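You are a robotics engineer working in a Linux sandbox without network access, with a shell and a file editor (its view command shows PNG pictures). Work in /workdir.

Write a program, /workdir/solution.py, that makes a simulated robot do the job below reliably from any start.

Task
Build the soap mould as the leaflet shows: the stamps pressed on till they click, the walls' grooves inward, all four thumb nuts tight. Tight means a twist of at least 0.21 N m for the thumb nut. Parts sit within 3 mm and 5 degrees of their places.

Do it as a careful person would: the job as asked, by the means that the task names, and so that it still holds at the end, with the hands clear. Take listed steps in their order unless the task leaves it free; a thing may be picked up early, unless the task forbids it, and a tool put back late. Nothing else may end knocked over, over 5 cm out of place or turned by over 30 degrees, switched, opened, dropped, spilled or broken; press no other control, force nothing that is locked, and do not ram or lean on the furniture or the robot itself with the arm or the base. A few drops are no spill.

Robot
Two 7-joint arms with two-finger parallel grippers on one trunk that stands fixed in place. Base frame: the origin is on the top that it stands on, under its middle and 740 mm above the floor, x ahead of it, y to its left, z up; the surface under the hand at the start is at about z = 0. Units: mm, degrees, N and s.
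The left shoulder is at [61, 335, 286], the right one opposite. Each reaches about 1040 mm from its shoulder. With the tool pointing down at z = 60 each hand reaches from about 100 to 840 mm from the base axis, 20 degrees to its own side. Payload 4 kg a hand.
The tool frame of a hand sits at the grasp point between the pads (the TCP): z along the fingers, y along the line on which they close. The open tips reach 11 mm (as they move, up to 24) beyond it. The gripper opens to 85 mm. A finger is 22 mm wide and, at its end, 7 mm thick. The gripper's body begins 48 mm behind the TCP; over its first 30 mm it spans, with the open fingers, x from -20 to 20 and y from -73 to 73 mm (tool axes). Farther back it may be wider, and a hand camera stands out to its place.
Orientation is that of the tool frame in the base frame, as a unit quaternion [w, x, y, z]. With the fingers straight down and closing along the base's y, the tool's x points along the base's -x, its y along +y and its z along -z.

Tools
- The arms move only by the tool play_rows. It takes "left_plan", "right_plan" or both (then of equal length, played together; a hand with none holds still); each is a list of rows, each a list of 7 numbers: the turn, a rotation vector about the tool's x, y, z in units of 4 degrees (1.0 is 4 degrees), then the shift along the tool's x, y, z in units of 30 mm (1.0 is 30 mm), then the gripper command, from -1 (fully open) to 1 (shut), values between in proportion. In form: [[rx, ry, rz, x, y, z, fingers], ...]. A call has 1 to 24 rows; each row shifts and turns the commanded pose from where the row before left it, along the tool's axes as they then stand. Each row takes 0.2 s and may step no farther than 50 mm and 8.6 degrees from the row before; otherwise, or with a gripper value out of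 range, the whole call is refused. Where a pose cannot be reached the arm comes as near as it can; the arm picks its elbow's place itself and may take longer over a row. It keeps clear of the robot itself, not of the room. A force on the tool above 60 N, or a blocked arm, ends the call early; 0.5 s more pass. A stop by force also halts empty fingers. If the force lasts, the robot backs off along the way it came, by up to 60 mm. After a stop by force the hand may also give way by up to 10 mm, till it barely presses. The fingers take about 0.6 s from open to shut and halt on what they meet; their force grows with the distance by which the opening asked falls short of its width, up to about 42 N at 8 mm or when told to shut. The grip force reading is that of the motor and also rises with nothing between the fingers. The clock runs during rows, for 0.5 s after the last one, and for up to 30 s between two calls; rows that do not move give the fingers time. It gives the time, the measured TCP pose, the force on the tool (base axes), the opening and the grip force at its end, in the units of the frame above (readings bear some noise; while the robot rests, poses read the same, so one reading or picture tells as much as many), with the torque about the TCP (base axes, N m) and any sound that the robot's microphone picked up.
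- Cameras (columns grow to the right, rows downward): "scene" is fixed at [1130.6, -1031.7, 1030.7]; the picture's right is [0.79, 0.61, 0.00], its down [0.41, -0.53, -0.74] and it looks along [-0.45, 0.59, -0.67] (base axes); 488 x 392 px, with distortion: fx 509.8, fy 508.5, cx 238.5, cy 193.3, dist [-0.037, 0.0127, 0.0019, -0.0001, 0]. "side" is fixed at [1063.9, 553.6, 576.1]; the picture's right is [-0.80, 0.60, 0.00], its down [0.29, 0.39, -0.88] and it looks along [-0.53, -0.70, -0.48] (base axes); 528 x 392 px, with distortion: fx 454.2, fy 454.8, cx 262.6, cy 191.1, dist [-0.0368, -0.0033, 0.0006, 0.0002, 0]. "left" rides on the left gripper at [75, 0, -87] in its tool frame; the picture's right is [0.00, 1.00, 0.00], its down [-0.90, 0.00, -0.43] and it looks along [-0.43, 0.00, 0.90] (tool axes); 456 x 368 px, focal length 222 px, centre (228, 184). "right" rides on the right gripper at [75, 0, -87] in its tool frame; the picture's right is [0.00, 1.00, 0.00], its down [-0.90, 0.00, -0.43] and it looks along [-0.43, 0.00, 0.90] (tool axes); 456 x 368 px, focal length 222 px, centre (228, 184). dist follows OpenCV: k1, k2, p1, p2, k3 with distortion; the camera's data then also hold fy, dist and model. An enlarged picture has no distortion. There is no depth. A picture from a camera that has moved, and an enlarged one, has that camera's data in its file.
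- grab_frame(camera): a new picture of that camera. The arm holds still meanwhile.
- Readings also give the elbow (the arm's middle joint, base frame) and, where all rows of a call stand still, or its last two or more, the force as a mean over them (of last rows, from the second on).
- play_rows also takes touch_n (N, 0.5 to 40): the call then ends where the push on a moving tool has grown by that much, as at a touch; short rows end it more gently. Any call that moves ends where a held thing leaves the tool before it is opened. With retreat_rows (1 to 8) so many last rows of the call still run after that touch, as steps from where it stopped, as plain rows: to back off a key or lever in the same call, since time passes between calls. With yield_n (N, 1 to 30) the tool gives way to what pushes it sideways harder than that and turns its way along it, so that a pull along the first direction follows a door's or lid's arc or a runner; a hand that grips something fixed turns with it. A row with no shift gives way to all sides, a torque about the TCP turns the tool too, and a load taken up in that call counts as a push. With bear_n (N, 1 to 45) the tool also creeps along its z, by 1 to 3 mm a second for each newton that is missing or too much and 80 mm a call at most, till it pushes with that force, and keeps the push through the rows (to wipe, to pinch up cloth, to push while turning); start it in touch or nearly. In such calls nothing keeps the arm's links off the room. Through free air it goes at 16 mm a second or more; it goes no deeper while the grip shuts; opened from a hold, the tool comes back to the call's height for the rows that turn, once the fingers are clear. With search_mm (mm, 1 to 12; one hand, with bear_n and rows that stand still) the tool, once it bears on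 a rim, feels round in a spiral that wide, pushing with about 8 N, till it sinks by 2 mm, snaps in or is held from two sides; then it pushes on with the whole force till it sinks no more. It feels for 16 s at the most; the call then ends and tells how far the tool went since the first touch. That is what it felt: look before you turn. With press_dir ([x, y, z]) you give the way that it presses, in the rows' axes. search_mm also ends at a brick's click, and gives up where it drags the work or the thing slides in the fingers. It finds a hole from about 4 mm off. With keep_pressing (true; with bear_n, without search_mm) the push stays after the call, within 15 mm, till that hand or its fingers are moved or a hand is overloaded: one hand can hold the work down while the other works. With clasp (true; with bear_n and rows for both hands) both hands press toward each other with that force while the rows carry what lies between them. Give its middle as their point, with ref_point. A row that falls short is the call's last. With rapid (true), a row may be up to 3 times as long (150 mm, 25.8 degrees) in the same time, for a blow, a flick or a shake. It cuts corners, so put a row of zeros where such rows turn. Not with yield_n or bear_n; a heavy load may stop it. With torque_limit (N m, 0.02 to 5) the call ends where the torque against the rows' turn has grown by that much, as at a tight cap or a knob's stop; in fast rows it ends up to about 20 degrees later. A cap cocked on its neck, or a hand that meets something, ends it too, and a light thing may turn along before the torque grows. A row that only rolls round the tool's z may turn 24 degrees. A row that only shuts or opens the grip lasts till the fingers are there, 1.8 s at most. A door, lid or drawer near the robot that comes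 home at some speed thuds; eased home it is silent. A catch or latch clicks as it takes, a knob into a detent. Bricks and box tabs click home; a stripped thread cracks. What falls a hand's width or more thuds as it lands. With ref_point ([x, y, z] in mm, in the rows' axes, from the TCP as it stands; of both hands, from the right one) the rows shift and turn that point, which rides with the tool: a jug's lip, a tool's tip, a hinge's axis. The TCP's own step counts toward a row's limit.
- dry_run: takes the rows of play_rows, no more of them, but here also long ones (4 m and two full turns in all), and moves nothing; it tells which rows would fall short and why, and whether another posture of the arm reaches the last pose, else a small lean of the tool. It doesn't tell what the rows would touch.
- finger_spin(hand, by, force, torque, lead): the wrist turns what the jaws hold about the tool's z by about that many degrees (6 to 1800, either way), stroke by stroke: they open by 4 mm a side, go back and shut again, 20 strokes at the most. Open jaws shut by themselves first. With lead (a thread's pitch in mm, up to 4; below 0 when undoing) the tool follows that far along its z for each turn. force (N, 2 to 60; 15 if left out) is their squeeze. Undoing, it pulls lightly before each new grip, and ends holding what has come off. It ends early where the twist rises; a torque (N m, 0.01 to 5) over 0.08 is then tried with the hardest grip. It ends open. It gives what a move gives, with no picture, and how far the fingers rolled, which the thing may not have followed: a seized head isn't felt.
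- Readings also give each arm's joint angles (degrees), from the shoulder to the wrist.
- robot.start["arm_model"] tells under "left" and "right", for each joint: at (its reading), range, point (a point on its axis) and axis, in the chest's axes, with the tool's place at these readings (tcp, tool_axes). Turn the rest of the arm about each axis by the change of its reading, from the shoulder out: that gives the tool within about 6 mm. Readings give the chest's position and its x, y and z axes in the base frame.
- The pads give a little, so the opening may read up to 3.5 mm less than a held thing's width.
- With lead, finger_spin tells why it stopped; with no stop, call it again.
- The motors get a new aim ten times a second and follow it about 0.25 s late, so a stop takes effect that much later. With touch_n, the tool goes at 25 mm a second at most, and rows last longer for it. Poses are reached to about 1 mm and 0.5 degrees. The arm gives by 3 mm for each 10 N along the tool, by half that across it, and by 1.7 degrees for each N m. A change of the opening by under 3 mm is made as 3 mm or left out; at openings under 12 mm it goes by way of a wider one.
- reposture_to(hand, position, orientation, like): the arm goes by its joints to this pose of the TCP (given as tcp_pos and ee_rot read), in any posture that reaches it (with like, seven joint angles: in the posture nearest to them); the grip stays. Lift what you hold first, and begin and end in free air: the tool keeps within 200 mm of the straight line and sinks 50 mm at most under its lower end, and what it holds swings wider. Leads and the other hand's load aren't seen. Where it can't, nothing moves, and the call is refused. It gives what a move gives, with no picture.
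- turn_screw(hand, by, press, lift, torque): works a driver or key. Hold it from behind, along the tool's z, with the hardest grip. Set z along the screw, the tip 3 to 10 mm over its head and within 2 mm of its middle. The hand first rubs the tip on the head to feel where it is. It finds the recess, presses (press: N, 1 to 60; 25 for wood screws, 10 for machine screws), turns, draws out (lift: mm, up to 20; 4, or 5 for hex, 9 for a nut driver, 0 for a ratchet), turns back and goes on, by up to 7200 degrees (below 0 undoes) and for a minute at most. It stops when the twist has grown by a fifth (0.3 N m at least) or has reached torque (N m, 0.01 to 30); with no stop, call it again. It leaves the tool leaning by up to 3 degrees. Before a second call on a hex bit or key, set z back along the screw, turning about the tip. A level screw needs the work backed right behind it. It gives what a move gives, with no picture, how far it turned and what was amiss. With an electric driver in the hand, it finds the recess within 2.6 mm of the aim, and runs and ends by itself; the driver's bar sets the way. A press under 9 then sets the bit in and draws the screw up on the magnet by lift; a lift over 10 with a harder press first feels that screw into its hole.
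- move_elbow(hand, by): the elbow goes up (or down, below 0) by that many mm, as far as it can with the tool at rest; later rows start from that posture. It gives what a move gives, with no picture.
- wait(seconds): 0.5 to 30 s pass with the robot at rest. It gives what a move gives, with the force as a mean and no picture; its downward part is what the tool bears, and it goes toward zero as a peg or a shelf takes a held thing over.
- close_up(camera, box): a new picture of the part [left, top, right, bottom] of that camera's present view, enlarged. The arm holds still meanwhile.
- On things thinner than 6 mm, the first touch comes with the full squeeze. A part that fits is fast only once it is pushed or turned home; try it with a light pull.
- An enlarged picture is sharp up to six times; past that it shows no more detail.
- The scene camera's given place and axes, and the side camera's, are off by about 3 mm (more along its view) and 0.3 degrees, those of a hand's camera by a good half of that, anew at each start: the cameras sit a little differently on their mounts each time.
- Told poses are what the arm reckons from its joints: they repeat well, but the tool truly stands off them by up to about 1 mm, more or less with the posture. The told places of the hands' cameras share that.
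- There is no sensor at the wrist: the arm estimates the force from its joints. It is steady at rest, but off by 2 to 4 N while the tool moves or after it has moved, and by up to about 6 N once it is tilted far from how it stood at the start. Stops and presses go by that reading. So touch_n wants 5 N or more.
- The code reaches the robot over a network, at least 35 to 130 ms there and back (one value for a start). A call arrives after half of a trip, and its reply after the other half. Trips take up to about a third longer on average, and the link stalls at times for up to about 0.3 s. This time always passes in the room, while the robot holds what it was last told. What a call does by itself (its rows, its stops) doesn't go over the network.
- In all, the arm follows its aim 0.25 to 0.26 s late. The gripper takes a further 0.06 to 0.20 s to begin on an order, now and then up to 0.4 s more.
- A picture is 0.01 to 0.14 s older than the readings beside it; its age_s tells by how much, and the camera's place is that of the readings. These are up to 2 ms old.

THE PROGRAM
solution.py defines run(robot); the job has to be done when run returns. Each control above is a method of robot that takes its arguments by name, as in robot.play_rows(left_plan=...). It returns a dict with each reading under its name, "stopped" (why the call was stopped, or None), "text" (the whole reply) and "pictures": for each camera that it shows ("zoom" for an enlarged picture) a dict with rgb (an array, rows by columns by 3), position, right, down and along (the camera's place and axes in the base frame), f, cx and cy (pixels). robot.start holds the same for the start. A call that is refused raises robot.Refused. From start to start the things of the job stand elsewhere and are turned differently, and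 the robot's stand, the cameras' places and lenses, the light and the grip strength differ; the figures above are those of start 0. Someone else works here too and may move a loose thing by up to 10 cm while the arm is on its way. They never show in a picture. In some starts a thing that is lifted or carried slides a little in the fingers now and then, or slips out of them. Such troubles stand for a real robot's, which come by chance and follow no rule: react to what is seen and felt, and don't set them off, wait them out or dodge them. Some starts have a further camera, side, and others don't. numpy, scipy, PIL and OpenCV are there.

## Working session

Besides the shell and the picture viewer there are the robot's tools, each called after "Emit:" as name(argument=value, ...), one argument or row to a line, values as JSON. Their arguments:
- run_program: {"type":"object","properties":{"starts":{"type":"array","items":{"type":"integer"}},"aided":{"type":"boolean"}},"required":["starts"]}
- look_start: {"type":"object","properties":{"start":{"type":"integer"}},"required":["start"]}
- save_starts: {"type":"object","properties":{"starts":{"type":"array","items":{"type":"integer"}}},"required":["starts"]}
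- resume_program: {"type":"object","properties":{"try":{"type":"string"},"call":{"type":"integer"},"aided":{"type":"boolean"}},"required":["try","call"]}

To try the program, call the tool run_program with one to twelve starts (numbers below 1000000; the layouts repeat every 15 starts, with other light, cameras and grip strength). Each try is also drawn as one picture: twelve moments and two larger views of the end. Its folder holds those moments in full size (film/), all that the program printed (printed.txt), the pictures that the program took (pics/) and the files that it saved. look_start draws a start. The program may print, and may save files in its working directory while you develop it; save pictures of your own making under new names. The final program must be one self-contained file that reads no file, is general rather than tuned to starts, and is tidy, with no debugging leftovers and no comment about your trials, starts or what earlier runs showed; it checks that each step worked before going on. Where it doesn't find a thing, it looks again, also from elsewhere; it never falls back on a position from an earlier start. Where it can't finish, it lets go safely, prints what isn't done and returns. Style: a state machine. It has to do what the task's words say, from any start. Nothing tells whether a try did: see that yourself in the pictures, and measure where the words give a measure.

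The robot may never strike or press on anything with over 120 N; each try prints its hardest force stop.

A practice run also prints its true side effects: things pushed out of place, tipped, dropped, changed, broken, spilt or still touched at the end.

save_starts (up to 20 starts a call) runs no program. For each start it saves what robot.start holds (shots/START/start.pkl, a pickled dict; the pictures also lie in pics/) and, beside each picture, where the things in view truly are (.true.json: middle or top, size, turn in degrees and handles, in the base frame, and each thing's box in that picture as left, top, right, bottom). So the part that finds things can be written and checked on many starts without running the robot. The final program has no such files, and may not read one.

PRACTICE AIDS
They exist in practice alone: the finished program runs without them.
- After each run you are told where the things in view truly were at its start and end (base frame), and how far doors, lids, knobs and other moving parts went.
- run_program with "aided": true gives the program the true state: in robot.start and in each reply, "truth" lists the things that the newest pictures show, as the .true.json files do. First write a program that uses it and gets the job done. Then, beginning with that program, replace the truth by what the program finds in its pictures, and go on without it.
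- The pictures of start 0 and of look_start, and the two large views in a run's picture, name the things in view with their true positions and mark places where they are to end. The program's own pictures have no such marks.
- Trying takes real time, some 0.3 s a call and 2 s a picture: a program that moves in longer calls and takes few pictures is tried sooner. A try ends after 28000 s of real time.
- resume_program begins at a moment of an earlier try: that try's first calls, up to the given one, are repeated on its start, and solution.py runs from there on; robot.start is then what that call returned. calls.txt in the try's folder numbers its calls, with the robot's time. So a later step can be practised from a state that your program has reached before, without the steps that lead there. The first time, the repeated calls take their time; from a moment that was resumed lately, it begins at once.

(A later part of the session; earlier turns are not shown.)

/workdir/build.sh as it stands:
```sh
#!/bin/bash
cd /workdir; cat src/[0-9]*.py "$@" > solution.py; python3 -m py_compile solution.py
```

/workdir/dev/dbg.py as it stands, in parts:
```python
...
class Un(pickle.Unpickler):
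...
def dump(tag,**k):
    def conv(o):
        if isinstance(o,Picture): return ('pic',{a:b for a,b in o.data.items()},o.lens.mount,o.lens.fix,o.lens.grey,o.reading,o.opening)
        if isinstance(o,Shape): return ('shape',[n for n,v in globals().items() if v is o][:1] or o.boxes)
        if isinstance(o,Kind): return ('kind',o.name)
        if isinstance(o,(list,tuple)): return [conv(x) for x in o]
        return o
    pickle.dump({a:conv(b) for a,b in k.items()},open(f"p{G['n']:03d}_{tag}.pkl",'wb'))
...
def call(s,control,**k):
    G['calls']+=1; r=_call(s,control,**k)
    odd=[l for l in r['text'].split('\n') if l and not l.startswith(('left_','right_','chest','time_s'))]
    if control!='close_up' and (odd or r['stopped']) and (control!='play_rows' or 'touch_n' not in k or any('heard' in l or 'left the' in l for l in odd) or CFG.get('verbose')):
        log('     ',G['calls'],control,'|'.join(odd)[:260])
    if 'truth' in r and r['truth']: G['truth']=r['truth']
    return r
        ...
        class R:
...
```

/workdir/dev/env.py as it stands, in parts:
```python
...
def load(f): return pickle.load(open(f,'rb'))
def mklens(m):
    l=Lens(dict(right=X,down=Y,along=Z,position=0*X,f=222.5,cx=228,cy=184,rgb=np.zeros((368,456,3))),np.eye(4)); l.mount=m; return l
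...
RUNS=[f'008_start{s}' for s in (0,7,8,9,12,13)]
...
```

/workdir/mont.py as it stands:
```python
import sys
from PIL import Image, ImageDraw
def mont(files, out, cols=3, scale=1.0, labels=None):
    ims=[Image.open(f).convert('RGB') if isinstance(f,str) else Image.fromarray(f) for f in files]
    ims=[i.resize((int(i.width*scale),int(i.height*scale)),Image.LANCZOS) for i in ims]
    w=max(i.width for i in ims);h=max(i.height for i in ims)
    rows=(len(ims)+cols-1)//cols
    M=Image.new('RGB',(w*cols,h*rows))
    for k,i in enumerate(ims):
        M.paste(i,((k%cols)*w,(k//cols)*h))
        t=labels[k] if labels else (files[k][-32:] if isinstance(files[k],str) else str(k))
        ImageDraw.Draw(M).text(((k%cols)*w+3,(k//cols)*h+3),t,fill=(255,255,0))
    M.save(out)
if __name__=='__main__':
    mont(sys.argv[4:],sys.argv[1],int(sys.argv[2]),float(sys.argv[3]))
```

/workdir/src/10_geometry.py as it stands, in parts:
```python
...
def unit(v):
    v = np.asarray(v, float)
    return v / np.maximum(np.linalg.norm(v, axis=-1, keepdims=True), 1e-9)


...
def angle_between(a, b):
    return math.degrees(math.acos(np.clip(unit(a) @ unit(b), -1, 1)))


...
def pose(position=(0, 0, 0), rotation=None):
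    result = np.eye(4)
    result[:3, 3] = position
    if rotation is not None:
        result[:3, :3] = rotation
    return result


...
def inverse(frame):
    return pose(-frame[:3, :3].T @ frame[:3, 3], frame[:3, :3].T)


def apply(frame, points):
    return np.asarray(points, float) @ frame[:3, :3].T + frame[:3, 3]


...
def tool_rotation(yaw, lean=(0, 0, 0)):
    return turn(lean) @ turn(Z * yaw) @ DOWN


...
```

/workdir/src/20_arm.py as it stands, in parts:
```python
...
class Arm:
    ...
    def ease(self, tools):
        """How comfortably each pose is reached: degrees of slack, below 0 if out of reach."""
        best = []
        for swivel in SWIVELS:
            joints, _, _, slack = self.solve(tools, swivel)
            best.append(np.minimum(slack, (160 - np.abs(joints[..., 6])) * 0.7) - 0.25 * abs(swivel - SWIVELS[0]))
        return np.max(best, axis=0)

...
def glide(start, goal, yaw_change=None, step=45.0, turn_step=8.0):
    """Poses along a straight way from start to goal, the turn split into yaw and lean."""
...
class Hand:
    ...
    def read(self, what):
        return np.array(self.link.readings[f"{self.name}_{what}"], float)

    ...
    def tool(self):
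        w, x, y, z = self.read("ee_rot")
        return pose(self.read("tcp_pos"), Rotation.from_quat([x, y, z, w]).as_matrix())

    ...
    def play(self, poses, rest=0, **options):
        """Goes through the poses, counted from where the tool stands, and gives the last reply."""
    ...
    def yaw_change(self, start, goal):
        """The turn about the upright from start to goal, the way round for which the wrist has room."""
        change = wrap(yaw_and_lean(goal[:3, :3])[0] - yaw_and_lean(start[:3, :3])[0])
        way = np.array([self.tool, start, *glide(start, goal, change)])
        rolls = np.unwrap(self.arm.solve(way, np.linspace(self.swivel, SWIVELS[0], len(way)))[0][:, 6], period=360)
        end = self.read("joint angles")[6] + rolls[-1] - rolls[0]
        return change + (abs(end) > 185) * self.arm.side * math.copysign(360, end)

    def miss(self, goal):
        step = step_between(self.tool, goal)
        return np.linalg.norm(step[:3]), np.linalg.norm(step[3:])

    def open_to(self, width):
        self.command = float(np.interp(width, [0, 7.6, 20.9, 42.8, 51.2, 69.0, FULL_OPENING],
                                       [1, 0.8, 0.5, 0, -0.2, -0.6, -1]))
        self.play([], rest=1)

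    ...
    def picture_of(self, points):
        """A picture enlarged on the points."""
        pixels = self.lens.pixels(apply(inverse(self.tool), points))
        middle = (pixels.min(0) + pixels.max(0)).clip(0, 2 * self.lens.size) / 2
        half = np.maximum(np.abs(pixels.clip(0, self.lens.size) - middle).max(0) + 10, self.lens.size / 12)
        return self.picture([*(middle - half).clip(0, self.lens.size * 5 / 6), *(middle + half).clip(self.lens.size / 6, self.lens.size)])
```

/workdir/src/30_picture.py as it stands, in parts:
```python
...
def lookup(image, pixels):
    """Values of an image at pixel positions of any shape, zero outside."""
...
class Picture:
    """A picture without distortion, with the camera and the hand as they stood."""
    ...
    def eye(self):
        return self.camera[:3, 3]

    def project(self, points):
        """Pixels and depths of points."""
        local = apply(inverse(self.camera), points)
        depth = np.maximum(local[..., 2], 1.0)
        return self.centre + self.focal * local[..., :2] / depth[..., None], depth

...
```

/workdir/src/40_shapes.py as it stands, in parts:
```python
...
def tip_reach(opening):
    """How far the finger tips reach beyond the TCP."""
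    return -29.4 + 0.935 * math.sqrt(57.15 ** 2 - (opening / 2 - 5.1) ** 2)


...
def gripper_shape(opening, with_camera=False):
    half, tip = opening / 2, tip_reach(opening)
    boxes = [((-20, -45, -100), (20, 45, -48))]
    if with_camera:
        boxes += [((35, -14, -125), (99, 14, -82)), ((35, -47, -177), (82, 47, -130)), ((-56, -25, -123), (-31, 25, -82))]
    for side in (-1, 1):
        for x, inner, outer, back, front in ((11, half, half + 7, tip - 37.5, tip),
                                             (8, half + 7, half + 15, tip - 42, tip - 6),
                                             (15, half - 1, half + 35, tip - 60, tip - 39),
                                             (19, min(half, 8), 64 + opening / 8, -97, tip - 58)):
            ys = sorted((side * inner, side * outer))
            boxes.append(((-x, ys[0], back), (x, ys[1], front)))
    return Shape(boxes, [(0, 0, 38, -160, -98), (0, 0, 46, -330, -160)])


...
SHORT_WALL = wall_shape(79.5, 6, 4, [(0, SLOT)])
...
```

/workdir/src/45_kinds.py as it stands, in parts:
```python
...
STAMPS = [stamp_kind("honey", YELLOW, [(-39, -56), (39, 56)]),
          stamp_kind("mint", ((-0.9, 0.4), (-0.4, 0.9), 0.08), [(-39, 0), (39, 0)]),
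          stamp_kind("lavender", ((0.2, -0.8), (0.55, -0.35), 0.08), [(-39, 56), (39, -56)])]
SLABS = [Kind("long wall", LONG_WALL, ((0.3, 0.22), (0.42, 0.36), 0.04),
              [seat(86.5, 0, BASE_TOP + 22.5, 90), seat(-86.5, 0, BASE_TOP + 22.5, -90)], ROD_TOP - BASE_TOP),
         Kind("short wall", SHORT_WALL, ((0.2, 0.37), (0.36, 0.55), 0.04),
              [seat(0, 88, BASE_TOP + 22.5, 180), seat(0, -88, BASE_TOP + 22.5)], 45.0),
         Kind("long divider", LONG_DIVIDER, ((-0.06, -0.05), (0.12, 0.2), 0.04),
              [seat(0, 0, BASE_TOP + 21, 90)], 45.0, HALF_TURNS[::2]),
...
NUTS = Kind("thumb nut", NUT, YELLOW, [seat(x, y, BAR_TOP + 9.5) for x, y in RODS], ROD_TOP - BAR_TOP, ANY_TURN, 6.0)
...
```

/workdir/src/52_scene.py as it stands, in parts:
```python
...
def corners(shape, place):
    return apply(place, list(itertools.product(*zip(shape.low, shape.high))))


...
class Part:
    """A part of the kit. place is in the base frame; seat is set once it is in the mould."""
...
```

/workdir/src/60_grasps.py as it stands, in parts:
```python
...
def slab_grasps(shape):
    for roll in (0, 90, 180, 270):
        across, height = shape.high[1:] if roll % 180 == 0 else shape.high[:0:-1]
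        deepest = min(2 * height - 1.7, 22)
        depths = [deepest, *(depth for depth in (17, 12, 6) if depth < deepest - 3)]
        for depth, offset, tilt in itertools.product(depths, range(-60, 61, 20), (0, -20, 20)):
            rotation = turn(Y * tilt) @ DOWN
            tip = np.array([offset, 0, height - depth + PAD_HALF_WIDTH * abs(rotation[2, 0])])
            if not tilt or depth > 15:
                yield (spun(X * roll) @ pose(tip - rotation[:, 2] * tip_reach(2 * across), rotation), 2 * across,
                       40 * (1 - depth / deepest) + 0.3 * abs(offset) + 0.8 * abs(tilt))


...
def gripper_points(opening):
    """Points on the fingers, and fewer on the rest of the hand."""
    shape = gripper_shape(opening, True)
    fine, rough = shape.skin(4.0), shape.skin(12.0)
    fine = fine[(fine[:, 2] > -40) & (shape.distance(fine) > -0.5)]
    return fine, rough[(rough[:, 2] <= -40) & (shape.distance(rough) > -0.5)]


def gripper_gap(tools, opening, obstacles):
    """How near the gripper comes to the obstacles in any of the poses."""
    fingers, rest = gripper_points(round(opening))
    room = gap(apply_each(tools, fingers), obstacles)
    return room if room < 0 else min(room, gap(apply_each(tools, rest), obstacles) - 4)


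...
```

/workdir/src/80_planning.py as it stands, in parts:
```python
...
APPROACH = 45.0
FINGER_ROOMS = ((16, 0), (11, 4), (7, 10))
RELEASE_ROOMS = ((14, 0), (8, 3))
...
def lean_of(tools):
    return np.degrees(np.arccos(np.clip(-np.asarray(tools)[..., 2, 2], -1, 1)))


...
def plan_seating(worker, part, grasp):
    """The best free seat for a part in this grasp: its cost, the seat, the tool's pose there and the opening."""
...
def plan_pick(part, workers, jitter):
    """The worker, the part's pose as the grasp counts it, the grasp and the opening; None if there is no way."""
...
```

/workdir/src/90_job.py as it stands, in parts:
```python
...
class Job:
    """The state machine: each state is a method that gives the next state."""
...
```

```bash
cd /workdir; cat > dev/e8.py <<'E'

import pickle
def run(robot):
    j=Job(robot); L,R=j.workers
    L.play(glide(L.tool,pose((450,330,400),tool_rotation(-90))))
    R.open_to(45); R.play(glide(R.tool,pose((480,-150,330),tool_rotation(90))))
    T=R.tool
    # left camera looks along right tool x at the finger
    d=unit([0,-1,-0.0]); ray=unit([-.0,0,1]); 
    Rl=np.column_stack([Z,np.cross(d,Z),d]); eye=T[:3,3]+Y*260-Z*0+X*0
    G=pose(eye-Rl@L.lens.mount[:3,3],Rl)
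    L.play(glide(L.tool,G,L.yaw_change(L.tool,G)),rest=2); print(L.miss(G))
    p=L.picture_of(apply(T,[[0,-60,-60],[0,60,25]]))
    pickle.dump((p.data,R.tool,R.opening),open('f.pkl','wb'))
E
./build.sh dev/e8.py; cat > /tmp/a.py <<'E'
exec(open('/workdir/dev/env.py').read())
K,M,F=load(f'/tmp/found_{RUNS[3]}.pkl')
for n,T in F:
    if n=='short wall': print(apply(inverse(K),corners(SHORT_WALL,T)).round(1))
E
python3 /tmp/a.py
```

```text
[[  82.  -226.    14.4]
 [  82.  -226.    59.4]
 [  82.  -238.    14.4]
 [  82.  -238.    59.4]
 [ -77.  -225.8   14.5]
 [ -77.  -225.8   59.5]
 [ -77.  -237.8   14.5]
 [ -77.  -237.8   59.5]]
[[  27.2 -445.4   11.7]
 [  27.3 -400.4   12.8]
 [  27.2 -445.1   -0.3]
 [  27.3 -400.1    0.8]
 [ 186.2 -445.8   11.7]
 [ 186.3 -400.8   12.8]
 [ 186.2 -445.5   -0.3]
 [ 186.3 -400.5    0.8]]
```

Emit:
run_program(
  starts=[0],
)

```text
start 0: the program ran to its end; ended at 14 s after 6 calls; force stops 0; side effects: none; picture: runs/017_start0/film.png
truly, at the start (base frame, mm): soap mould base middle [432.0, -137.0, 60.0], turned 81.0 degrees; long mould wall middle [335.0, -512.0, 37.0], turned 6.0 degrees; short mould wall middle [399.0, -367.0, 37.0], turned 171.0 degrees; long mould wall middle [349.0, -408.0, 37.0], turned -7.0 degrees; short mould wall middle [408.0, -312.0, 37.0], turned 171.0 degrees; long divider middle [460.0, 30.0, 35.0], turned 171.0 degrees; cross divider middle [466.0, 70.0, 35.0], turned 171.0 degrees; clamp bar middle [479.0, 159.0, 30.0], turned 171.0 degrees; cross divider middle [472.0, 109.0, 35.0], turned 171.0 degrees; clamp bar middle [489.0, 222.0, 30.0], turned 171.0 degrees; lavender soap stamp middle [502.0, -554.0, 13.0], turned 168.0 degrees; mint soap stamp middle [665.0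, -99.0, 15.0], turned -166.0 degrees; honey soap stamp middle [641.0, -267.0, 15.0], turned -93.0 degrees; honey soap stamp middle [591.0, 52.0, 20.0], turned 46.0 degrees; mint soap stamp middle [632.0, -333.0, 14.0], turned -111.0 degrees; lavender soap stamp middle [573.0, -543.0, 20.0], turned 53.0 degrees
truly, at the end (base frame, mm): soap mould base middle [432.0, -137.0, 60.0], turned 81.0 degrees; long mould wall middle [335.0, -512.0, 37.0], turned 6.0 degrees; short mould wall middle [399.0, -367.0, 37.0], turned 171.0 degrees; long mould wall middle [349.0, -408.0, 37.0], turned -7.0 degrees; short mould wall middle [408.0, -312.0, 37.0], turned 171.0 degrees; long divider middle [460.0, 30.0, 35.0], turned 171.0 degrees; cross divider middle [466.0, 70.0, 35.0], turned 171.0 degrees; clamp bar middle [479.0, 159.0, 30.0], turned 171.0 degrees; cross divider middle [472.0, 109.0, 35.0], turned 171.0 degrees; clamp bar middle [489.0, 222.0, 30.0], turned 171.0 degrees; lavender soap stamp middle [502.0, -554.0, 13.0], turned 168.0 degrees; mint soap stamp middle [665.0, -99.0, 15.0], turned -166.0 degrees; honey soap stamp middle [641.0, -267.0, 15.0], turned -93.0 degrees; honey soap stamp middle [591.0, 52.0, 20.0], turned 46.0 degrees; mint soap stamp middle [632.0, -333.0, 14.0], turned -111.0 degrees; lavender soap stamp middle [573.0, -543.0, 20.0], turned 53.0 degrees
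(np.float64(1.6031108259522509), np.float64(0.09928882075167637))
```

```bash
cd /workdir; cat > /tmp/a.py <<'E'
exec(open('/workdir/dev/env.py').read())
data,T,op=load('runs/017_start0/f.pkl'); p=Picture(data,mklens(np.eye(4)),np.eye(4),85); print(op,tip_reach(op),apply(inverse(T),p.eye))
# ortho view in the right tool's plane x=0
ys,zs=np.meshgrid(np.arange(-70,70,.125),np.arange(-70,30,.125)); P=np.stack([0*ys,ys,zs],-1)
im=lookup(p.rgb,p.project(apply(T,P))[0]); im=(255*(im/255.)**.6).astype(np.uint8).copy()
for lo,hi in gripper_shape(round(op)).boxes: cv2.rectangle(im,(int((lo[1]+70)*8),int((lo[2]+70)*8)),(int((hi[1]+70)*8),int((hi[2]+70)*8)),(255,0,255),1)
cv2.imwrite('v/m.png',im[...,::-1])
E
python3 /tmp/a.py
```

```text
45.2 21.46840410620821 [-260.     -1.07    0.83]
```

View /workdir/v/m.png

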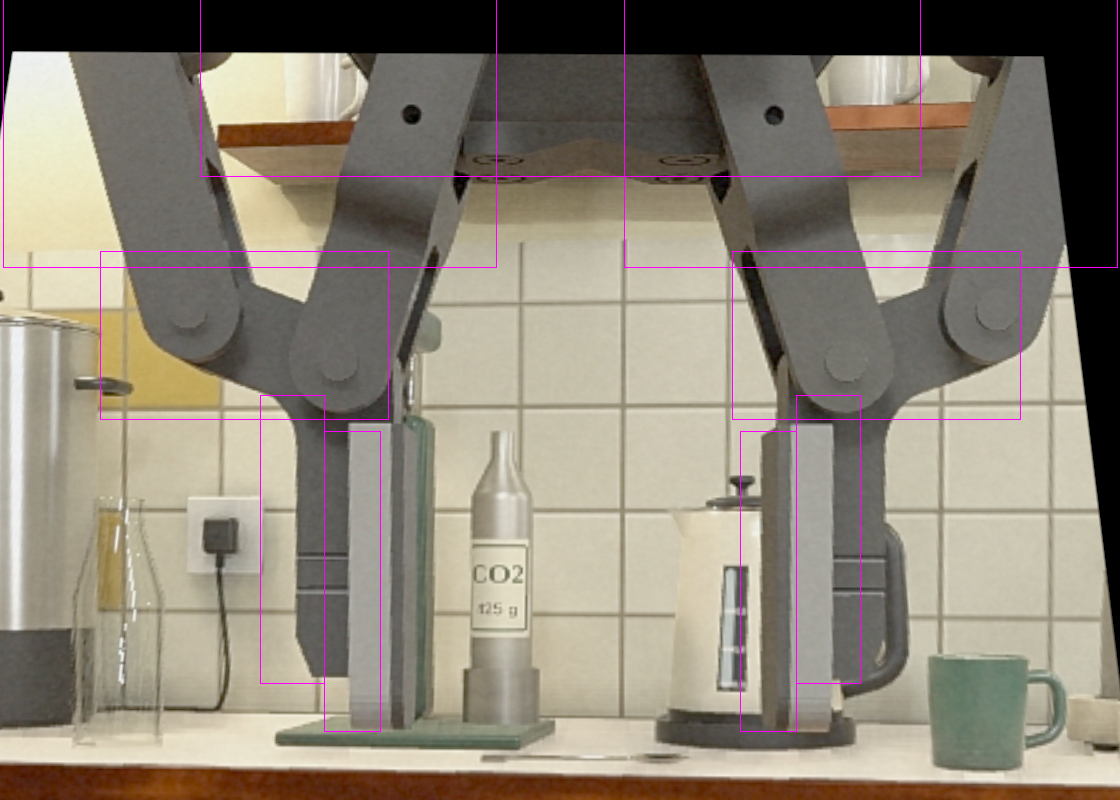

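```bash
cd /workdir; python3 - <<'E'
s=open('src/40_shapes.py').read()
s=s.replace("""                                             (8, half + 7, half + 15, tip - 42, tip - 6),
""","""                                             (8, half + 6, half + 13.5, tip - 42, tip - 6.5),
                                             (8, half + 6, half + 20, tip - 42, tip - 22),
""")
open('src/40_shapes.py','w').write(s)
s=open('src/60_grasps.py').read()
s=s.replace("for depth in (17, 12, 6) if depth < deepest - 3","for depth in (17, 12, 7, 3.5) if depth < deepest - 3")
s=s.replace("gripper_points(round(opening))","gripper_points(round(2 * opening) / 2)")
open('src/60_grasps.py','w').write(s)
s=open('src/80_planning.py').read()
s=s.replace("FINGER_ROOMS = ((16, 0), (11, 4), (7, 10))","FINGER_ROOMS = ((16, 0), (11, 4), (7, 10), (3.5, 25))")
open('src/80_planning.py','w').write(s)
E
./build.sh dev/dbg.py; cat > /tmp/a.py <<'E'
exec(open('/workdir/dev/env.py').read())
kinds={k.name:k for k in STAMPS+SLABS+[NUTS]}
for r,s in list(zip(RUNS,(0,7,8,9,12,13)))[3:4]:
    st=load(f'/workdir/shots/{s}/start.pkl')
    class Rb: start=st
    j=Job(Rb()); K,M,F=load(f'/tmp/found_{r}.pkl'); j.scene.kit=j.scene.mat=K; j.scene.parts=[Part(kinds[n],T) for n,T in F]
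    for p in j.scene.parts:
        if abs(p.place[2,2])>.2: continue
        t=time.time(); pl=plan_pick(p,j.workers,j.jitter)
        if pl is None: print('  ',p.kind.name,'NONE',apply(inverse(K),p.place[:3,3]),round(angle_between(p.place[:3,2],Z)),round(time.time()-t,1)); continue
        w,T,g,o=pl; c=plan_seating(w,p,g)
        print(f"   {p.kind.name:14s} tilt {angle_between(p.place[:3,2],Z):3.0f} {w.name[0]} from {angle_between(g.tool[:3,2],-Z):3.0f} c{g.cost:.0f} open+{o-g.width:.0f} lean {lean_of(T@g.tool):.0f} seat {c[0]:.0f} {time.time()-t:.1f}s",g.tool[:3,3],w.arm.ease(T@g.tool))
E
timeout 570 python3 -u /tmp/a.py | cut -c1-220
```

```text
   short wall NONE [ 106.78 -422.97    6.24] 89 0.1
```

Emit:
run_program(
  starts=[4],
)

```text
start 4: the program ran to its end; ended at 809 s after 438 calls; force stops 0; side effects: soap end0 is still touched; picture: runs/018_start4/film.png
truly, at the start (base frame, mm): soap mould base middle [481.0, -49.0, 60.0], turned 104.0 degrees; long mould wall middle [615.0, -402.0, 37.0], turned 12.0 degrees; short mould wall middle [537.0, -274.0, 37.0], turned -166.0 degrees; long mould wall middle [567.0, -332.0, 37.0], turned -166.0 degrees; short mould wall middle [524.0, -219.0, 37.0], turned -166.0 degrees; long divider middle [443.0, 117.0, 35.0], turned -166.0 degrees; cross divider middle [433.0, 156.0, 35.0], turned -166.0 degrees; clamp bar middle [412.0, 243.0, 30.0], turned -166.0 degrees; cross divider middle [424.0, 195.0, 35.0], turned -166.0 degrees; clamp bar middle [397.0, 305.0, 30.0], turned -166.0 degrees; lavender soap stamp middle [676.0, -163.0, 20.0], turned -76.0 degrees; mint soap stamp middle [742.0, -170.0, 15.0], turned 104.0 degrees; honey soap stamp middle [645.0, -94.0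, 20.0], turned -82.0 degrees; honey soap stamp middle [656.0, 8.0, 20.0], turned 100.0 degrees; mint soap stamp middle [699.0, -203.0, 20.0], turned -161.0 degrees; lavender soap stamp middle [720.0, -264.0, 20.0], turned 104.0 degrees
truly, at the end (base frame, mm): soap mould base middle [483.0, -48.0, 60.0], turned 103.0 degrees; long mould wall middle [567.0, -28.0, 55.0], turned 103.0 degrees; short mould wall middle [458.0, 38.0, 102.0], turned -167.0 degrees; long mould wall middle [398.0, -69.0, 55.0], turned -76.0 degrees; short mould wall middle [524.0, -219.0, 37.0], turned -166.0 degrees; long divider middle [443.0, 117.0, 35.0], turned -166.0 degrees; cross divider middle [434.0, 156.0, 35.0], turned -166.0 degrees; clamp bar middle [412.0, 243.0, 30.0], turned -166.0 degrees; cross divider middle [424.0, 195.0, 35.0], turned -166.0 degrees; clamp bar middle [397.0, 305.0, 30.0], turned -166.0 degrees; lavender soap stamp middle [432.0, -3.0, 38.0], turned -104.0 degrees; mint soap stamp middle [521.0, -39.0, 38.0], turned -165.0 degrees; honey soap stamp middle [458.0, -112.0, 38.0], turned -1.0 degrees; honey soap stamp middle [508.0, 15.0, 38.0], turned 157.0 degrees; mint soap stamp middle [445.0, -57.0, 38.0], turned -17.0 degrees; lavender soap stamp middle [534.0, -94.0, 38.0], turned -136.0 degrees
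Setback 221 no lavender stamp is in sight
Setback 438 the short wall is not clearly seen in the fingers
home 8 setbacks 2 real 2054
```

```bash
cd /workdir
cut -c1-200 runs/018_start4/log.txt | head -60; echo ...; tail -40 runs/018_start4/log.txt | cut -c1-200
```

```text
[0 t0 r0 c0] find_mould  right
      1 play_rows left joints allow a turn about the tool's z of: [60.0, -350.0]
      2 play_rows left joints allow a turn about the tool's z of: [50.0, -340.0]
      3 play_rows right joints allow a turn about the tool's z of: [350.0, -60.0]
      4 play_rows right joints allow a turn about the tool's z of: [350.0, -50.0]
      5 play_rows left joints allow a turn about the tool's z of: [130.0, -270.0]
      6 play_rows right joints allow a turn about the tool's z of: [350.0, -50.0]
      8 play_rows right joints allow a turn about the tool's z of: [360.0, -20.0]
      10 play_rows right joints allow a turn about the tool's z of: [230.0, -200.0]
      11 play_rows right joints allow a turn about the tool's z of: [140.0, -300.0]
      13 play_rows right joints allow a turn about the tool's z of: [240.0, -210.0]
    cal right [-0.01 -0.45  1.57  0.08 -0.01 -0.03] [-0.35 -0.23 -0.75  0.01  0.01  0.02] [0.06 0.12]
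      17 play_rows right joints allow a turn about the tool's z of: [330.0, -80.0]
      18 play_rows left joints allow a turn about the tool's z of: [50.0, -340.0]
      20 play_rows left joints allow a turn about the tool's z of: [230.0, -160.0]
      21 play_rows left joints allow a turn about the tool's z of: [320.0, -60.0]
      23 play_rows left joints allow a turn about the tool's z of: [240.0, -160.0]
    cal left [-2.01  2.64  2.   -0.11  0.05 -0.  ] [-0.46  0.01 -1.06  0.    0.01  0.01] [0.02 0.07]
[26 t52 r87 c2] survey  left
      27 play_rows left joints allow a turn about the tool's z of: [240.0, -160.0]
      28 play_rows left joints allow a turn about the tool's z of: [220.0, -160.0]
      30 play_rows left joints allow a turn about the tool's z of: [220.0, -170.0]
      32 play_rows left joints allow a turn about the tool's z of: [240.0, -170.0]
      34 play_rows left joints allow a turn about the tool's z of: [210.0, -180.0]
      36 play_rows left joints allow a turn about the tool's z of: [220.0, -180.0]
      38 play_rows left joints allow a turn about the tool's z of: [250.0, -170.0]
      40 play_rows left joints allow a turn about the tool's z of: [150.0, -190.0]
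      42 play_rows left joints allow a turn about the tool's z of: [190.0, -220.0]
      44 play_rows left joints allow a turn about the tool's z of: [90.0, -270.0]
      45 play_rows right joints allow a turn about the tool's z of: [330.0, -80.0]
      46 play_rows right joints allow a turn about the tool's z of: [340.0, -100.0]
      48 play_rows right joints allow a turn about the tool's z of: [290.0, -90.0]
      50 play_rows right joints allow a turn about the tool's z of: [300.0, -110.0]
      52 play_rows right joints allow a turn about the tool's z of: [330.0, -120.0]
      54 play_rows right joints allow a turn about the tool's z of: [330.0, -110.0]
      56 play_rows right joints allow a turn about the tool's z of: [310.0, -70.0]
      58 play_rows right joints allow a turn about the tool's z of: [310.0, -70.0]
      60 play_rows right joints allow a turn about the tool's z of: [330.0, -60.0]
    found 9 of 9 clamp b [  2. 300.  30.] 180; short w [   2. -176.   37.] 1; long di [  2. 170.  35.] 1; short w [   2. -232.   37.] 0; cross d [  2. 210.  35.] 1; long wa [  17. -296.   37.] 1; long
    found 8 of 10 honey s [149. -83.  20.] 3; honey s [184.  14.  20.] 1; thumb n [112. 203.  23.] 2; thumb n [137. 308.  24.] 2; thumb n [183. 337.  24.] 5; mint st [ 176. -201.   20.] 1; mint st [ 2
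[61 t100 r200 c32] inspect honey stamp right
      62 play_rows right joints allow a turn about the tool's z of: [330.0, -60.0]
      63 play_rows right joints allow a turn about the tool's z of: [320.0, -70.0]
      65 play_rows right joints allow a turn about the tool's z of: [340.0, -70.0]
      67 play_rows right joints allow a turn about the tool's z of: [260.0, -130.0]
    inspect d[2, 3, 4] honey stamp 0.79 [149.6 -82.8  19.8] tilt 0 yaw -36.2
[68 t142 r263 c34] pick honey stamp right
    pick ('right', 'grasp [ 0.   0.  18.9] from 0 w30 c3', 'open', np.float64(46.0), 'lean', 0)
      69 play_rows right joints allow a turn about the tool's z of: [260.0, -130.0]
      70 play_rows right joints allow a turn about the tool's z of: [160.0, -240.0]
    aim_at d[5] support 0.94/81 [149.7 -83.2  19.9] tilt 0 yaw 143.8
      73 play_rows right joints allow a turn about the tool's z of: [160.0, -240.0]
[74 t155 r291 c35] carry honey stamp right
    fit_held d[6] support 0.83/55 [149.2 -83.7  65.4] tilt 0 yaw 143.7
       held moved [ 0.42  0.   -0.15  0.03 -0.06  0.  ] opening 29.9
[75 t155 r292 c35] insert honey stamp right
      76 play_rows right joints allow a turn about the tool's z of: [260.0, -200.0]
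    look_at_base d[7] support 0.89/296 [ 0.2 -0.1  0. ] tilt 0 yaw -0.0
      78 play_rows right joints allow a turn about the tool's z of: [260.0, -200.0]
    fit_held d[8] support 0.89/55 [-38.8 -56.5  63. ] tilt 0 yaw -135.0
...
      392 play_rows right joints allow a turn about the tool's z of: [190.0, -250.0]
    lower False [  0.12  -0.56 -23.48  -0.09  -0.13   0.08] [ 0.7 -0.7 -1.7]
      394 play_rows right joints allow a turn about the tool's z of: [190.0, -240.0]
      395 play_rows right joints allow a turn about the tool's z of: [190.0, -240.0]
      396 play_rows right joints allow a turn about the tool's z of: [190.0, -240.0]
      397 play_rows right joints allow a turn about the tool's z of: [190.0, -240.0]
      398 play_rows right joints allow a turn about the tool's z of: [190.0, -240.0]
      399 play_rows right joints allow a turn about the tool's z of: [190.0, -240.0]
      401 play_rows right joints allow a turn about the tool's z of: [190.0, -250.0]
    lower False [  0.57  -0.02 -20.98   0.11   0.12  -0.04] [-1.2 -1.5 -0.7]
      404 play_rows right joints allow a turn about the tool's z of: [190.0, -240.0]
      405 play_rows right joints allow a turn about the tool's z of: [190.0, -240.0]
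      406 play_rows right joints allow a turn about the tool's z of: [190.0, -240.0]
      408 play_rows right joints allow a turn about the tool's z of: [190.0, -250.0]
    lower False [ -0.3   -0.93 -21.38   0.26  -0.21   0.2 ] [ 0.1  0.3 -1.2]
    fit_held d[73] support 0.51/60 [  0.9  88.7 102.8] tilt 2 yaw -179.5
       held moved [ 0.16 -0.15 -1.09  0.32 -1.34  0.64] opening 11.9
      412 play_rows right joints allow a turn about the tool's z of: [190.0, -250.0]
      413 play_rows right joints allow a turn about the tool's z of: [190.0, -250.0]
      415 play_rows right joints allow a turn about the tool's z of: [190.0, -250.0]
    lower False [  1.07  -0.54 -22.97  -0.12  -0.06   0.25] [-3.3  0.4 -0.7]
      418 play_rows right joints allow a turn about the tool's z of: [190.0, -250.0]
      419 play_rows right joints allow a turn about the tool's z of: [190.0, -250.0]
      420 play_rows right joints allow a turn about the tool's z of: [190.0, -250.0]
      421 play_rows right joints allow a turn about the tool's z of: [190.0, -250.0]
      422 play_rows right joints allow a turn about the tool's z of: [190.0, -250.0]
      423 play_rows right joints allow a turn about the tool's z of: [190.0, -250.0]
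      425 play_rows right joints allow a turn about the tool's z of: [190.0, -250.0]
    lower False [  1.36  -0.33 -23.37   0.09   0.19   0.02] [-0.4 -1.3 -0.1]
      428 play_rows right joints allow a turn about the tool's z of: [190.0, -250.0]
      429 play_rows right joints allow a turn about the tool's z of: [190.0, -250.0]
      430 play_rows right joints allow a turn about the tool's z of: [190.0, -250.0]
      431 play_rows right joints allow a turn about the tool's z of: [190.0, -250.0]
      432 play_rows right joints allow a turn about the tool's z of: [190.0, -250.0]
      433 play_rows right joints allow a turn about the tool's z of: [190.0, -250.0]
      435 play_rows right joints allow a turn about the tool's z of: [190.0, -250.0]
    lower False [  0.64  -0.98 -23.88  -0.13   0.06   0.13] [ 0.  -0.9 -1.1]
    fit_held d[74] support 0.44/59 [ -3.3  88.5 102.6] tilt 0 yaw -179.8
       held moved [ 1.04 -0.07 -0.55  0.17  0.23  0.18] opening 11.9
  SETBACK the short wall is not clearly seen in the fingers
```

```bash
cd /workdir; sed -i "s/not l.startswith(('left_','right_','chest','time_s'))/not l.startswith(('left_','right_','chest','time_s')) and 'joints allow' not in l/" dev/dbg.py; grep -v "joints allow a turn about the tool's z of: \[[-0-9., ]*\]$" runs/018_start4/log.txt | cut -c1-170 | sed -n '4,200p' | grep -v "held moved\|look_at_base\|carry"
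```

```text
[26 t52 r87 c2] survey  left
    found 9 of 9 clamp b [  2. 300.  30.] 180; short w [   2. -176.   37.] 1; long di [  2. 170.  35.] 1; short w [   2. -232.   37.] 0; cross d [  2. 210.  35.] 1; long 
    found 8 of 10 honey s [149. -83.  20.] 3; honey s [184.  14.  20.] 1; thumb n [112. 203.  23.] 2; thumb n [137. 308.  24.] 2; thumb n [183. 337.  24.] 5; mint st [ 17
[61 t100 r200 c32] inspect honey stamp right
    inspect d[2, 3, 4] honey stamp 0.79 [149.6 -82.8  19.8] tilt 0 yaw -36.2
[68 t142 r263 c34] pick honey stamp right
    pick ('right', 'grasp [ 0.   0.  18.9] from 0 w30 c3', 'open', np.float64(46.0), 'lean', 0)
    aim_at d[5] support 0.94/81 [149.7 -83.2  19.9] tilt 0 yaw 143.8
    fit_held d[6] support 0.83/55 [149.2 -83.7  65.4] tilt 0 yaw 143.7
[75 t155 r292 c35] insert honey stamp right
    fit_held d[8] support 0.89/55 [-38.8 -56.5  63. ] tilt 0 yaw -135.0
    lower True [ 0.46 -0.12  0.42 -0.37  0.16  0.1 ] [-0.3 -0.5  0.3]
[85 t171 r336 c35] press honey stamp right
      89 play_rows right joints allow a turn about the tool's z of: [260.0, -200.0]|heard: snap
[90 t184 r390 c35] inspect mint stamp right
    inspect d[9, 10, 11] mint stamp 0.89 [ 176.5 -201.    20.6] tilt 0 yaw 81.0
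[97 t196 r412 c36] pick mint stamp right
    pick ('right', 'grasp [ 0.   0.  18.9] from 0 w30 c3', 'open', np.float64(46.0), 'lean', 0)
    aim_at d[12] support 0.93/81 [ 176.4 -200.6   20.4] tilt 0 yaw 81.0
    fit_held d[13] support 0.90/51 [ 176.1 -200.6   50.1] tilt 0 yaw 81.0
[104 t207 r440 c37] insert mint stamp right
    fit_held d[15] support 0.89/51 [-39.4  -0.4  63.8] tilt 0 yaw -135.1
    lower True [ 0.14 -0.12  0.66  0.09  0.02  0.12] [-1.   0.5 -0.4]
[117 t230 r506 c37] press mint stamp right
      122 play_rows right joints allow a turn about the tool's z of: [250.0, -210.0]|heard: snap
[124 t249 r598 c37] inspect mint stamp right
    inspect d[16, 17, 18] mint stamp 0.75 [ 225.7 -179.1   14.6] tilt 43 yaw -0.4
[131 t262 r622 c38] pick mint stamp right
    pick ('right', 'grasp [ 8.6  0.  17.2] from 45 w30 c14', 'open', np.float64(46.0), 'lean', 2)
    aim_at d[19] support 0.88/80 [ 225.4 -179.    14.9] tilt 43 yaw 179.6
    fit_held d[20] support 0.89/47 [ 225.6 -178.6   45.5] tilt 44 yaw 179.6
[138 t273 r649 c38] insert mint stamp right
    fit_held d[22] support 0.88/46 [38.3  0.1 63.1] tilt 0 yaw -90.0
    lower True [0.01 0.75 0.39 0.01 0.12 0.05] [-1.3 -0.8  3.1]
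[151 t294 r711 c38] press mint stamp right
      155 play_rows right joints allow a turn about the tool's z of: [250.0, -190.0]|heard: snap
[156 t309 r768 c38] inspect lavender stamp right
    inspect d[23, 24, 25] lavender stamp 0.90 [ 182.1 -264.5   20.4] tilt 0 yaw 69.1
[163 t321 r789 c39] pick lavender stamp right
    pick ('right', 'grasp [ 0.   0.  18.9] from 0 w30 c3', 'open', np.float64(46.0), 'lean', 0)
    aim_at d[26] support 0.92/82 [ 181.7 -264.5   20.2] tilt 0 yaw -110.9
    fit_held d[27] support 0.90/55 [ 181.6 -264.5   50.2] tilt 0 yaw -110.9
[170 t334 r818 c40] insert lavender stamp right
    fit_held d[29] support 0.88/50 [ 38.6 -56.4  62.8] tilt 0 yaw 15.1
    lower True [ 0.44 -0.34  0.55 -0.16 -0.03 -0.18] [0.1 0.4 0.6]
[181 t352 r871 c40] press lavender stamp right
      185 play_rows right joints allow a turn about the tool's z of: [220.0, -220.0]|heard: snap
[186 t366 r921 c40] inspect honey stamp right
    inspect d[30, 31, 32] honey stamp 0.86 [183.2  13.8  19.3] tilt 0 yaw 48.8
[194 t383 r957 c41] pick honey stamp left
    pick ('left', 'grasp [ 0.   0.  18.9] from 0 w30 c3', 'open', np.float64(46.0), 'lean', 0)
    aim_at d[33] support 0.94/82 [183.5  13.9  19.5] tilt 0 yaw -131.2
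    fit_held d[34] support 0.88/55 [183.1  13.3  49.9] tilt 0 yaw -131.5
[201 t396 r988 c42] insert honey stamp left
    fit_held d[36] support 0.88/55 [39.2 56.4 63.7] tilt 0 yaw -74.8
    lower True [-0.25 -0.46  0.73 -0.15 -0.1   0.07] [ 0.2 -1.9  0.9]
[214 t416 r1045 c42] press honey stamp left
      219 play_rows left joints allow a turn about the tool's z of: [190.0, -240.0]|heard: snap
  SETBACK no lavender stamp is in sight
[221 t435 r1127 c42] recover honey stamp left
[227 t447 r1150 c42] survey honey stamp left
    found 9 of 9 clamp b [  1. 364.  30.] 1; long wa [  17. -296.   37.] 0; short w [   2. -232.   37.] 0; clamp b [  1. 300.  30.] 180; short w [   2. -176.   37.] 0; cr
    found 5 of 5 thumb n [183. 337.  23.] 1; thumb n [209. 249.  23.] 1; thumb n [136. 308.  24.] 1; thumb n [111. 203.  23.] 2; lavende [ 163. -157.   20.] 1
[262 t500 r1265 c64] inspect lavender stamp right
    inspect d[38, 39, 40] lavender stamp 0.87 [ 162.4 -156.6   19.7] tilt 0 yaw -134.1
[269 t533 r1318 c65] pick lavender stamp right
    pick ('right', 'grasp [ 0.   0.  18.9] from 0 w30 c3', 'open', np.float64(46.0), 'lean', 0)
    aim_at d[41] support 0.92/82 [ 162.3 -156.8   20.1] tilt 0 yaw 90.9
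    fit_held d[42] support 0.90/55 [ 162.5 -156.6   49.5] tilt 0 yaw 90.8
[276 t545 r1344 c66] insert lavender stamp right
    fit_held d[44] support 0.91/50 [-38.5  55.8  63.8] tilt 0 yaw 74.8
    lower True [ 0.07  0.28  0.56  0.05 -0.01 -0.05] [-0.7 -0.6 -1. ]
[288 t563 r1400 c66] press lavender stamp right
      293 play_rows right joints allow a turn about the tool's z of: [270.0, -180.0]|heard: snap
[295 t582 r1473 c66] inspect long wall right
    inspect d[45, 46, 47, 48] long wall 0.90 [  16.4 -295.5   36.7] tilt 0 yaw -180.0
[304 t598 r1500 c66] pick long wall right
    pick ('right', 'grasp [ 0.   0.  24.3] from 0 w21 c0', 'open', np.float64(37.0), 'lean', 0)
    aim_at d[49] support 0.93/193 [  16.5 -295.2   37. ] tilt 0 yaw -179.9
    fit_held d[50] support 0.90/92 [  17.1 -295.2   67.4] tilt 0 yaw -179.9
[311 t609 r1524 c66] insert long wall right
    fit_held d[52] support 0.83/88 [-86.3   0.3 147.9] tilt 1 yaw -90.1
    lower True [-0.14 -0.35 -0.84 -0.06 -0.21  0.02] [-0.3 -0.5  0. ]
[322 t629 r1583 c66] confirm long wall right
    confirm d[53, 54] support 0.87/759 [-86.5  -1.   54.8] tilt 0 yaw -90.0
[327 t640 r1600 c67] inspect long wall right
    inspect d[55, 56, 57, 58] long wall 0.91 [  47.  -374.4   36.1] tilt 0 yaw -1.9
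[334 t646 r1614 c67] pick long wall right
    pick ('right', 'grasp [ 0.   0.  24.3] from 0 w21 c0', 'open', np.float64(37.0), 'lean', 0)
    aim_at d[59] support 0.92/191 [  47.3 -374.6   36.9] tilt 0 yaw -2.0
    fit_held d[60] support 0.86/97 [  47.6 -374.7   66.4] tilt 0 yaw -2.0
[342 t660 r1643 c67] insert long wall right
    fit_held d[62] support 0.86/97 [ 87.   -0.2 147.8] tilt 1 yaw 89.9
    lower True [ 0.21 -0.11 -0.24 -0.02  0.01  0.28] [-1.4  0.1  0.7]
[355 t684 r1709 c67] confirm long wall right
    confirm d[63, 64] support 0.88/755 [86.5 -0.3 54.3] tilt 0 yaw 89.7
[360 t693 r1725 c67] inspect short wall right
    inspect d[65, 66, 67, 68] short wall 0.77 [   0.5 -232.9   36.5] tilt 3 yaw -179.9
[367 t702 r1740 c68] pick short wall right
    pick ('right', 'grasp [ 0.   0.  24.5] from 0 w12 c0', 'open', np.float64(28.0), 'lean', 3)
    aim_at d[69] support 0.87/128 [   0.7 -232.8   36.8] tilt 3 yaw -179.9
    fit_held d[70] support 0.69/59 [   0.7 -233.1   67.3] tilt 4 yaw -179.2
[376 t718 r1774 c68] insert short wall right
    fit_held d[72] support 0.73/57 [  0.6  88.5 120. ] tilt 1 yaw -180.0
    lower False [  0.12  -0.56 -23.48  -0.09  -0.13   0.08] [ 0.7 -0.7 -1.7]
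    lower False [  0.57  -0.02 -20.98   0.11   0.12  -0.04] [-1.2 -1.5 -0.7]
    lower False [ -0.3   -0.93 -21.38   0.26  -0.21   0.2 ] [ 0.1  0.3 -1.2]
    fit_held d[73] support 0.51/60 [  0.9  88.7 102.8] tilt 2 yaw -179.5
    lower False [  1.07  -0.54 -22.97  -0.12  -0.06   0.25] [-3.3  0.4 -0.7]
    lower False [  1.36  -0.33 -23.37   0.09   0.19   0.02] [-0.4 -1.3 -0.1]
    lower False [  0.64  -0.98 -23.88  -0.13   0.06   0.13] [ 0.  -0.9 -1.1]
    fit_held d[74] support 0.44/59 [ -3.3  88.5 102.6] tilt 0 yaw -179.8
  SETBACK the short wall is not clearly seen in the fingers
```

```bash
cd /workdir/runs/018_start4; python3 ../../mont.py ../../v/m.png 3 1.3 d065* d066* d067* d068* d069* d070* d071* d072* d073*; grep "found 8" log.txt
```

```text
    found 8 of 10 honey s [149. -83.  20.] 3; honey s [184.  14.  20.] 1; thumb n [112. 203.  23.] 2; thumb n [137. 308.  24.] 2; thumb n [183. 337.  24.] 5; mint st [ 176. -201.   20.] 1; mint st [ 225. -179.   15.] 44; lavende [ 182. -265.   20.] 3
```

View /workdir/v/m.png

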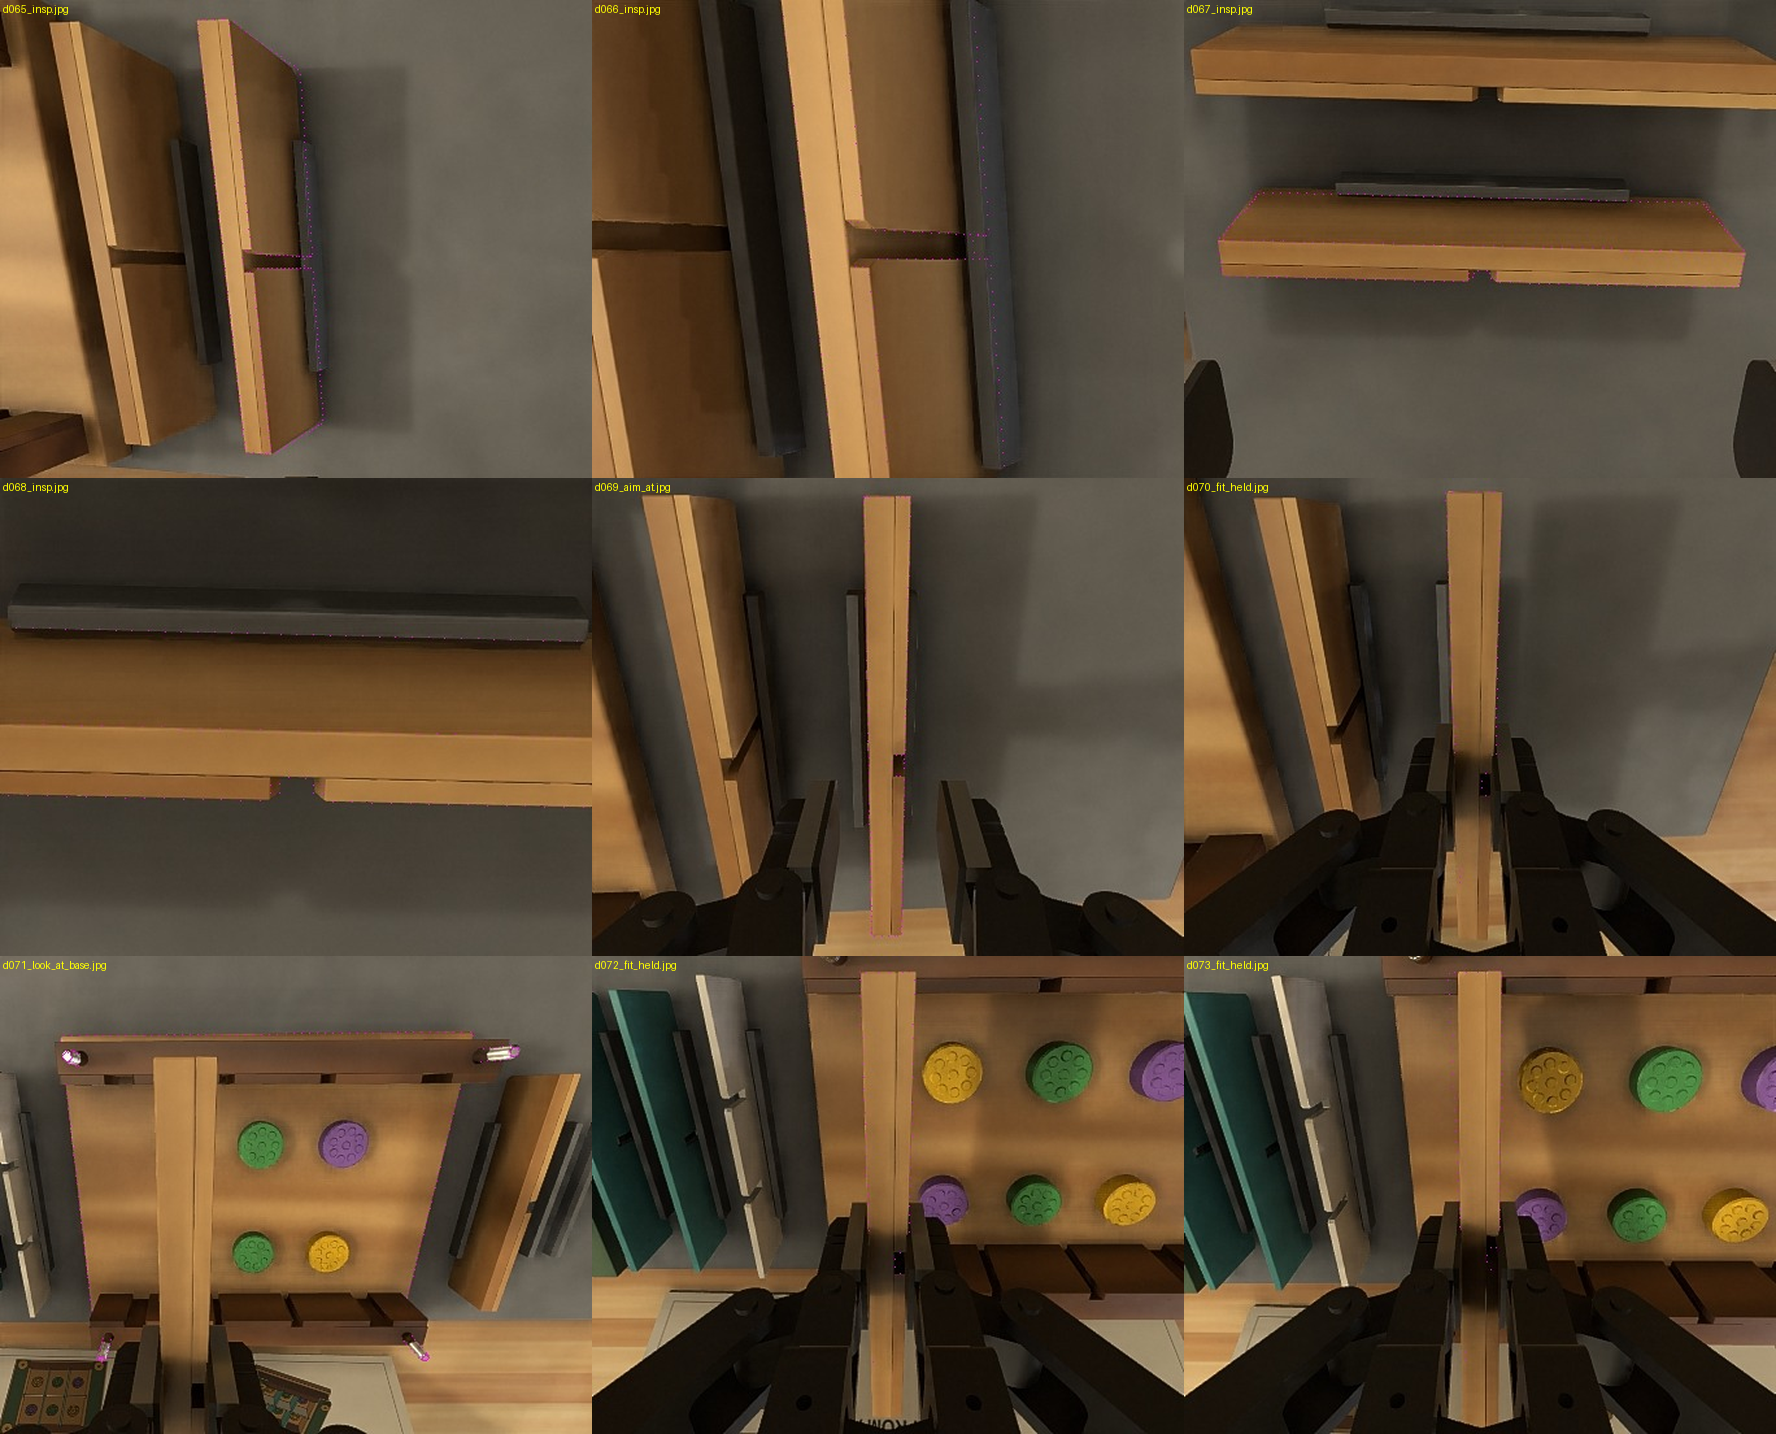

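```bash
cd /workdir/runs/018_start4; ls | grep -v "^d0\|^p0"; ls film; sed -n '378,394p' calls.txt | cut -c1-420
```

```text
calls.txt
film
film.png
log.txt
pics
printed.txt
solution.py
states.pkl
00_0s.png
01_28s.png
02_64s.png
03_88s.png
04_142s.png
05_177s.png
06_254s.png
07_321s.png
08_402s.png
09_522s.png
10_718s.png
11_809s.png
378 720.9 s close_up
379 723.0 s play_rows
380 723.1 s close_up
381 724.0 s play_rows
382 725.8 s play_rows
383 727.6 s play_rows
384 729.4 s play_rows
385 731.2 s play_rows
386 733.1 s play_rows
387 734.4 s play_rows
388 735.2 s play_rows
389 737.2 s play_rows
390 738.0 s play_rows
391 739.5 s play_rows
392 740.3 s play_rows
393 742.0 s play_rows
394 742.8 s play_rows
```

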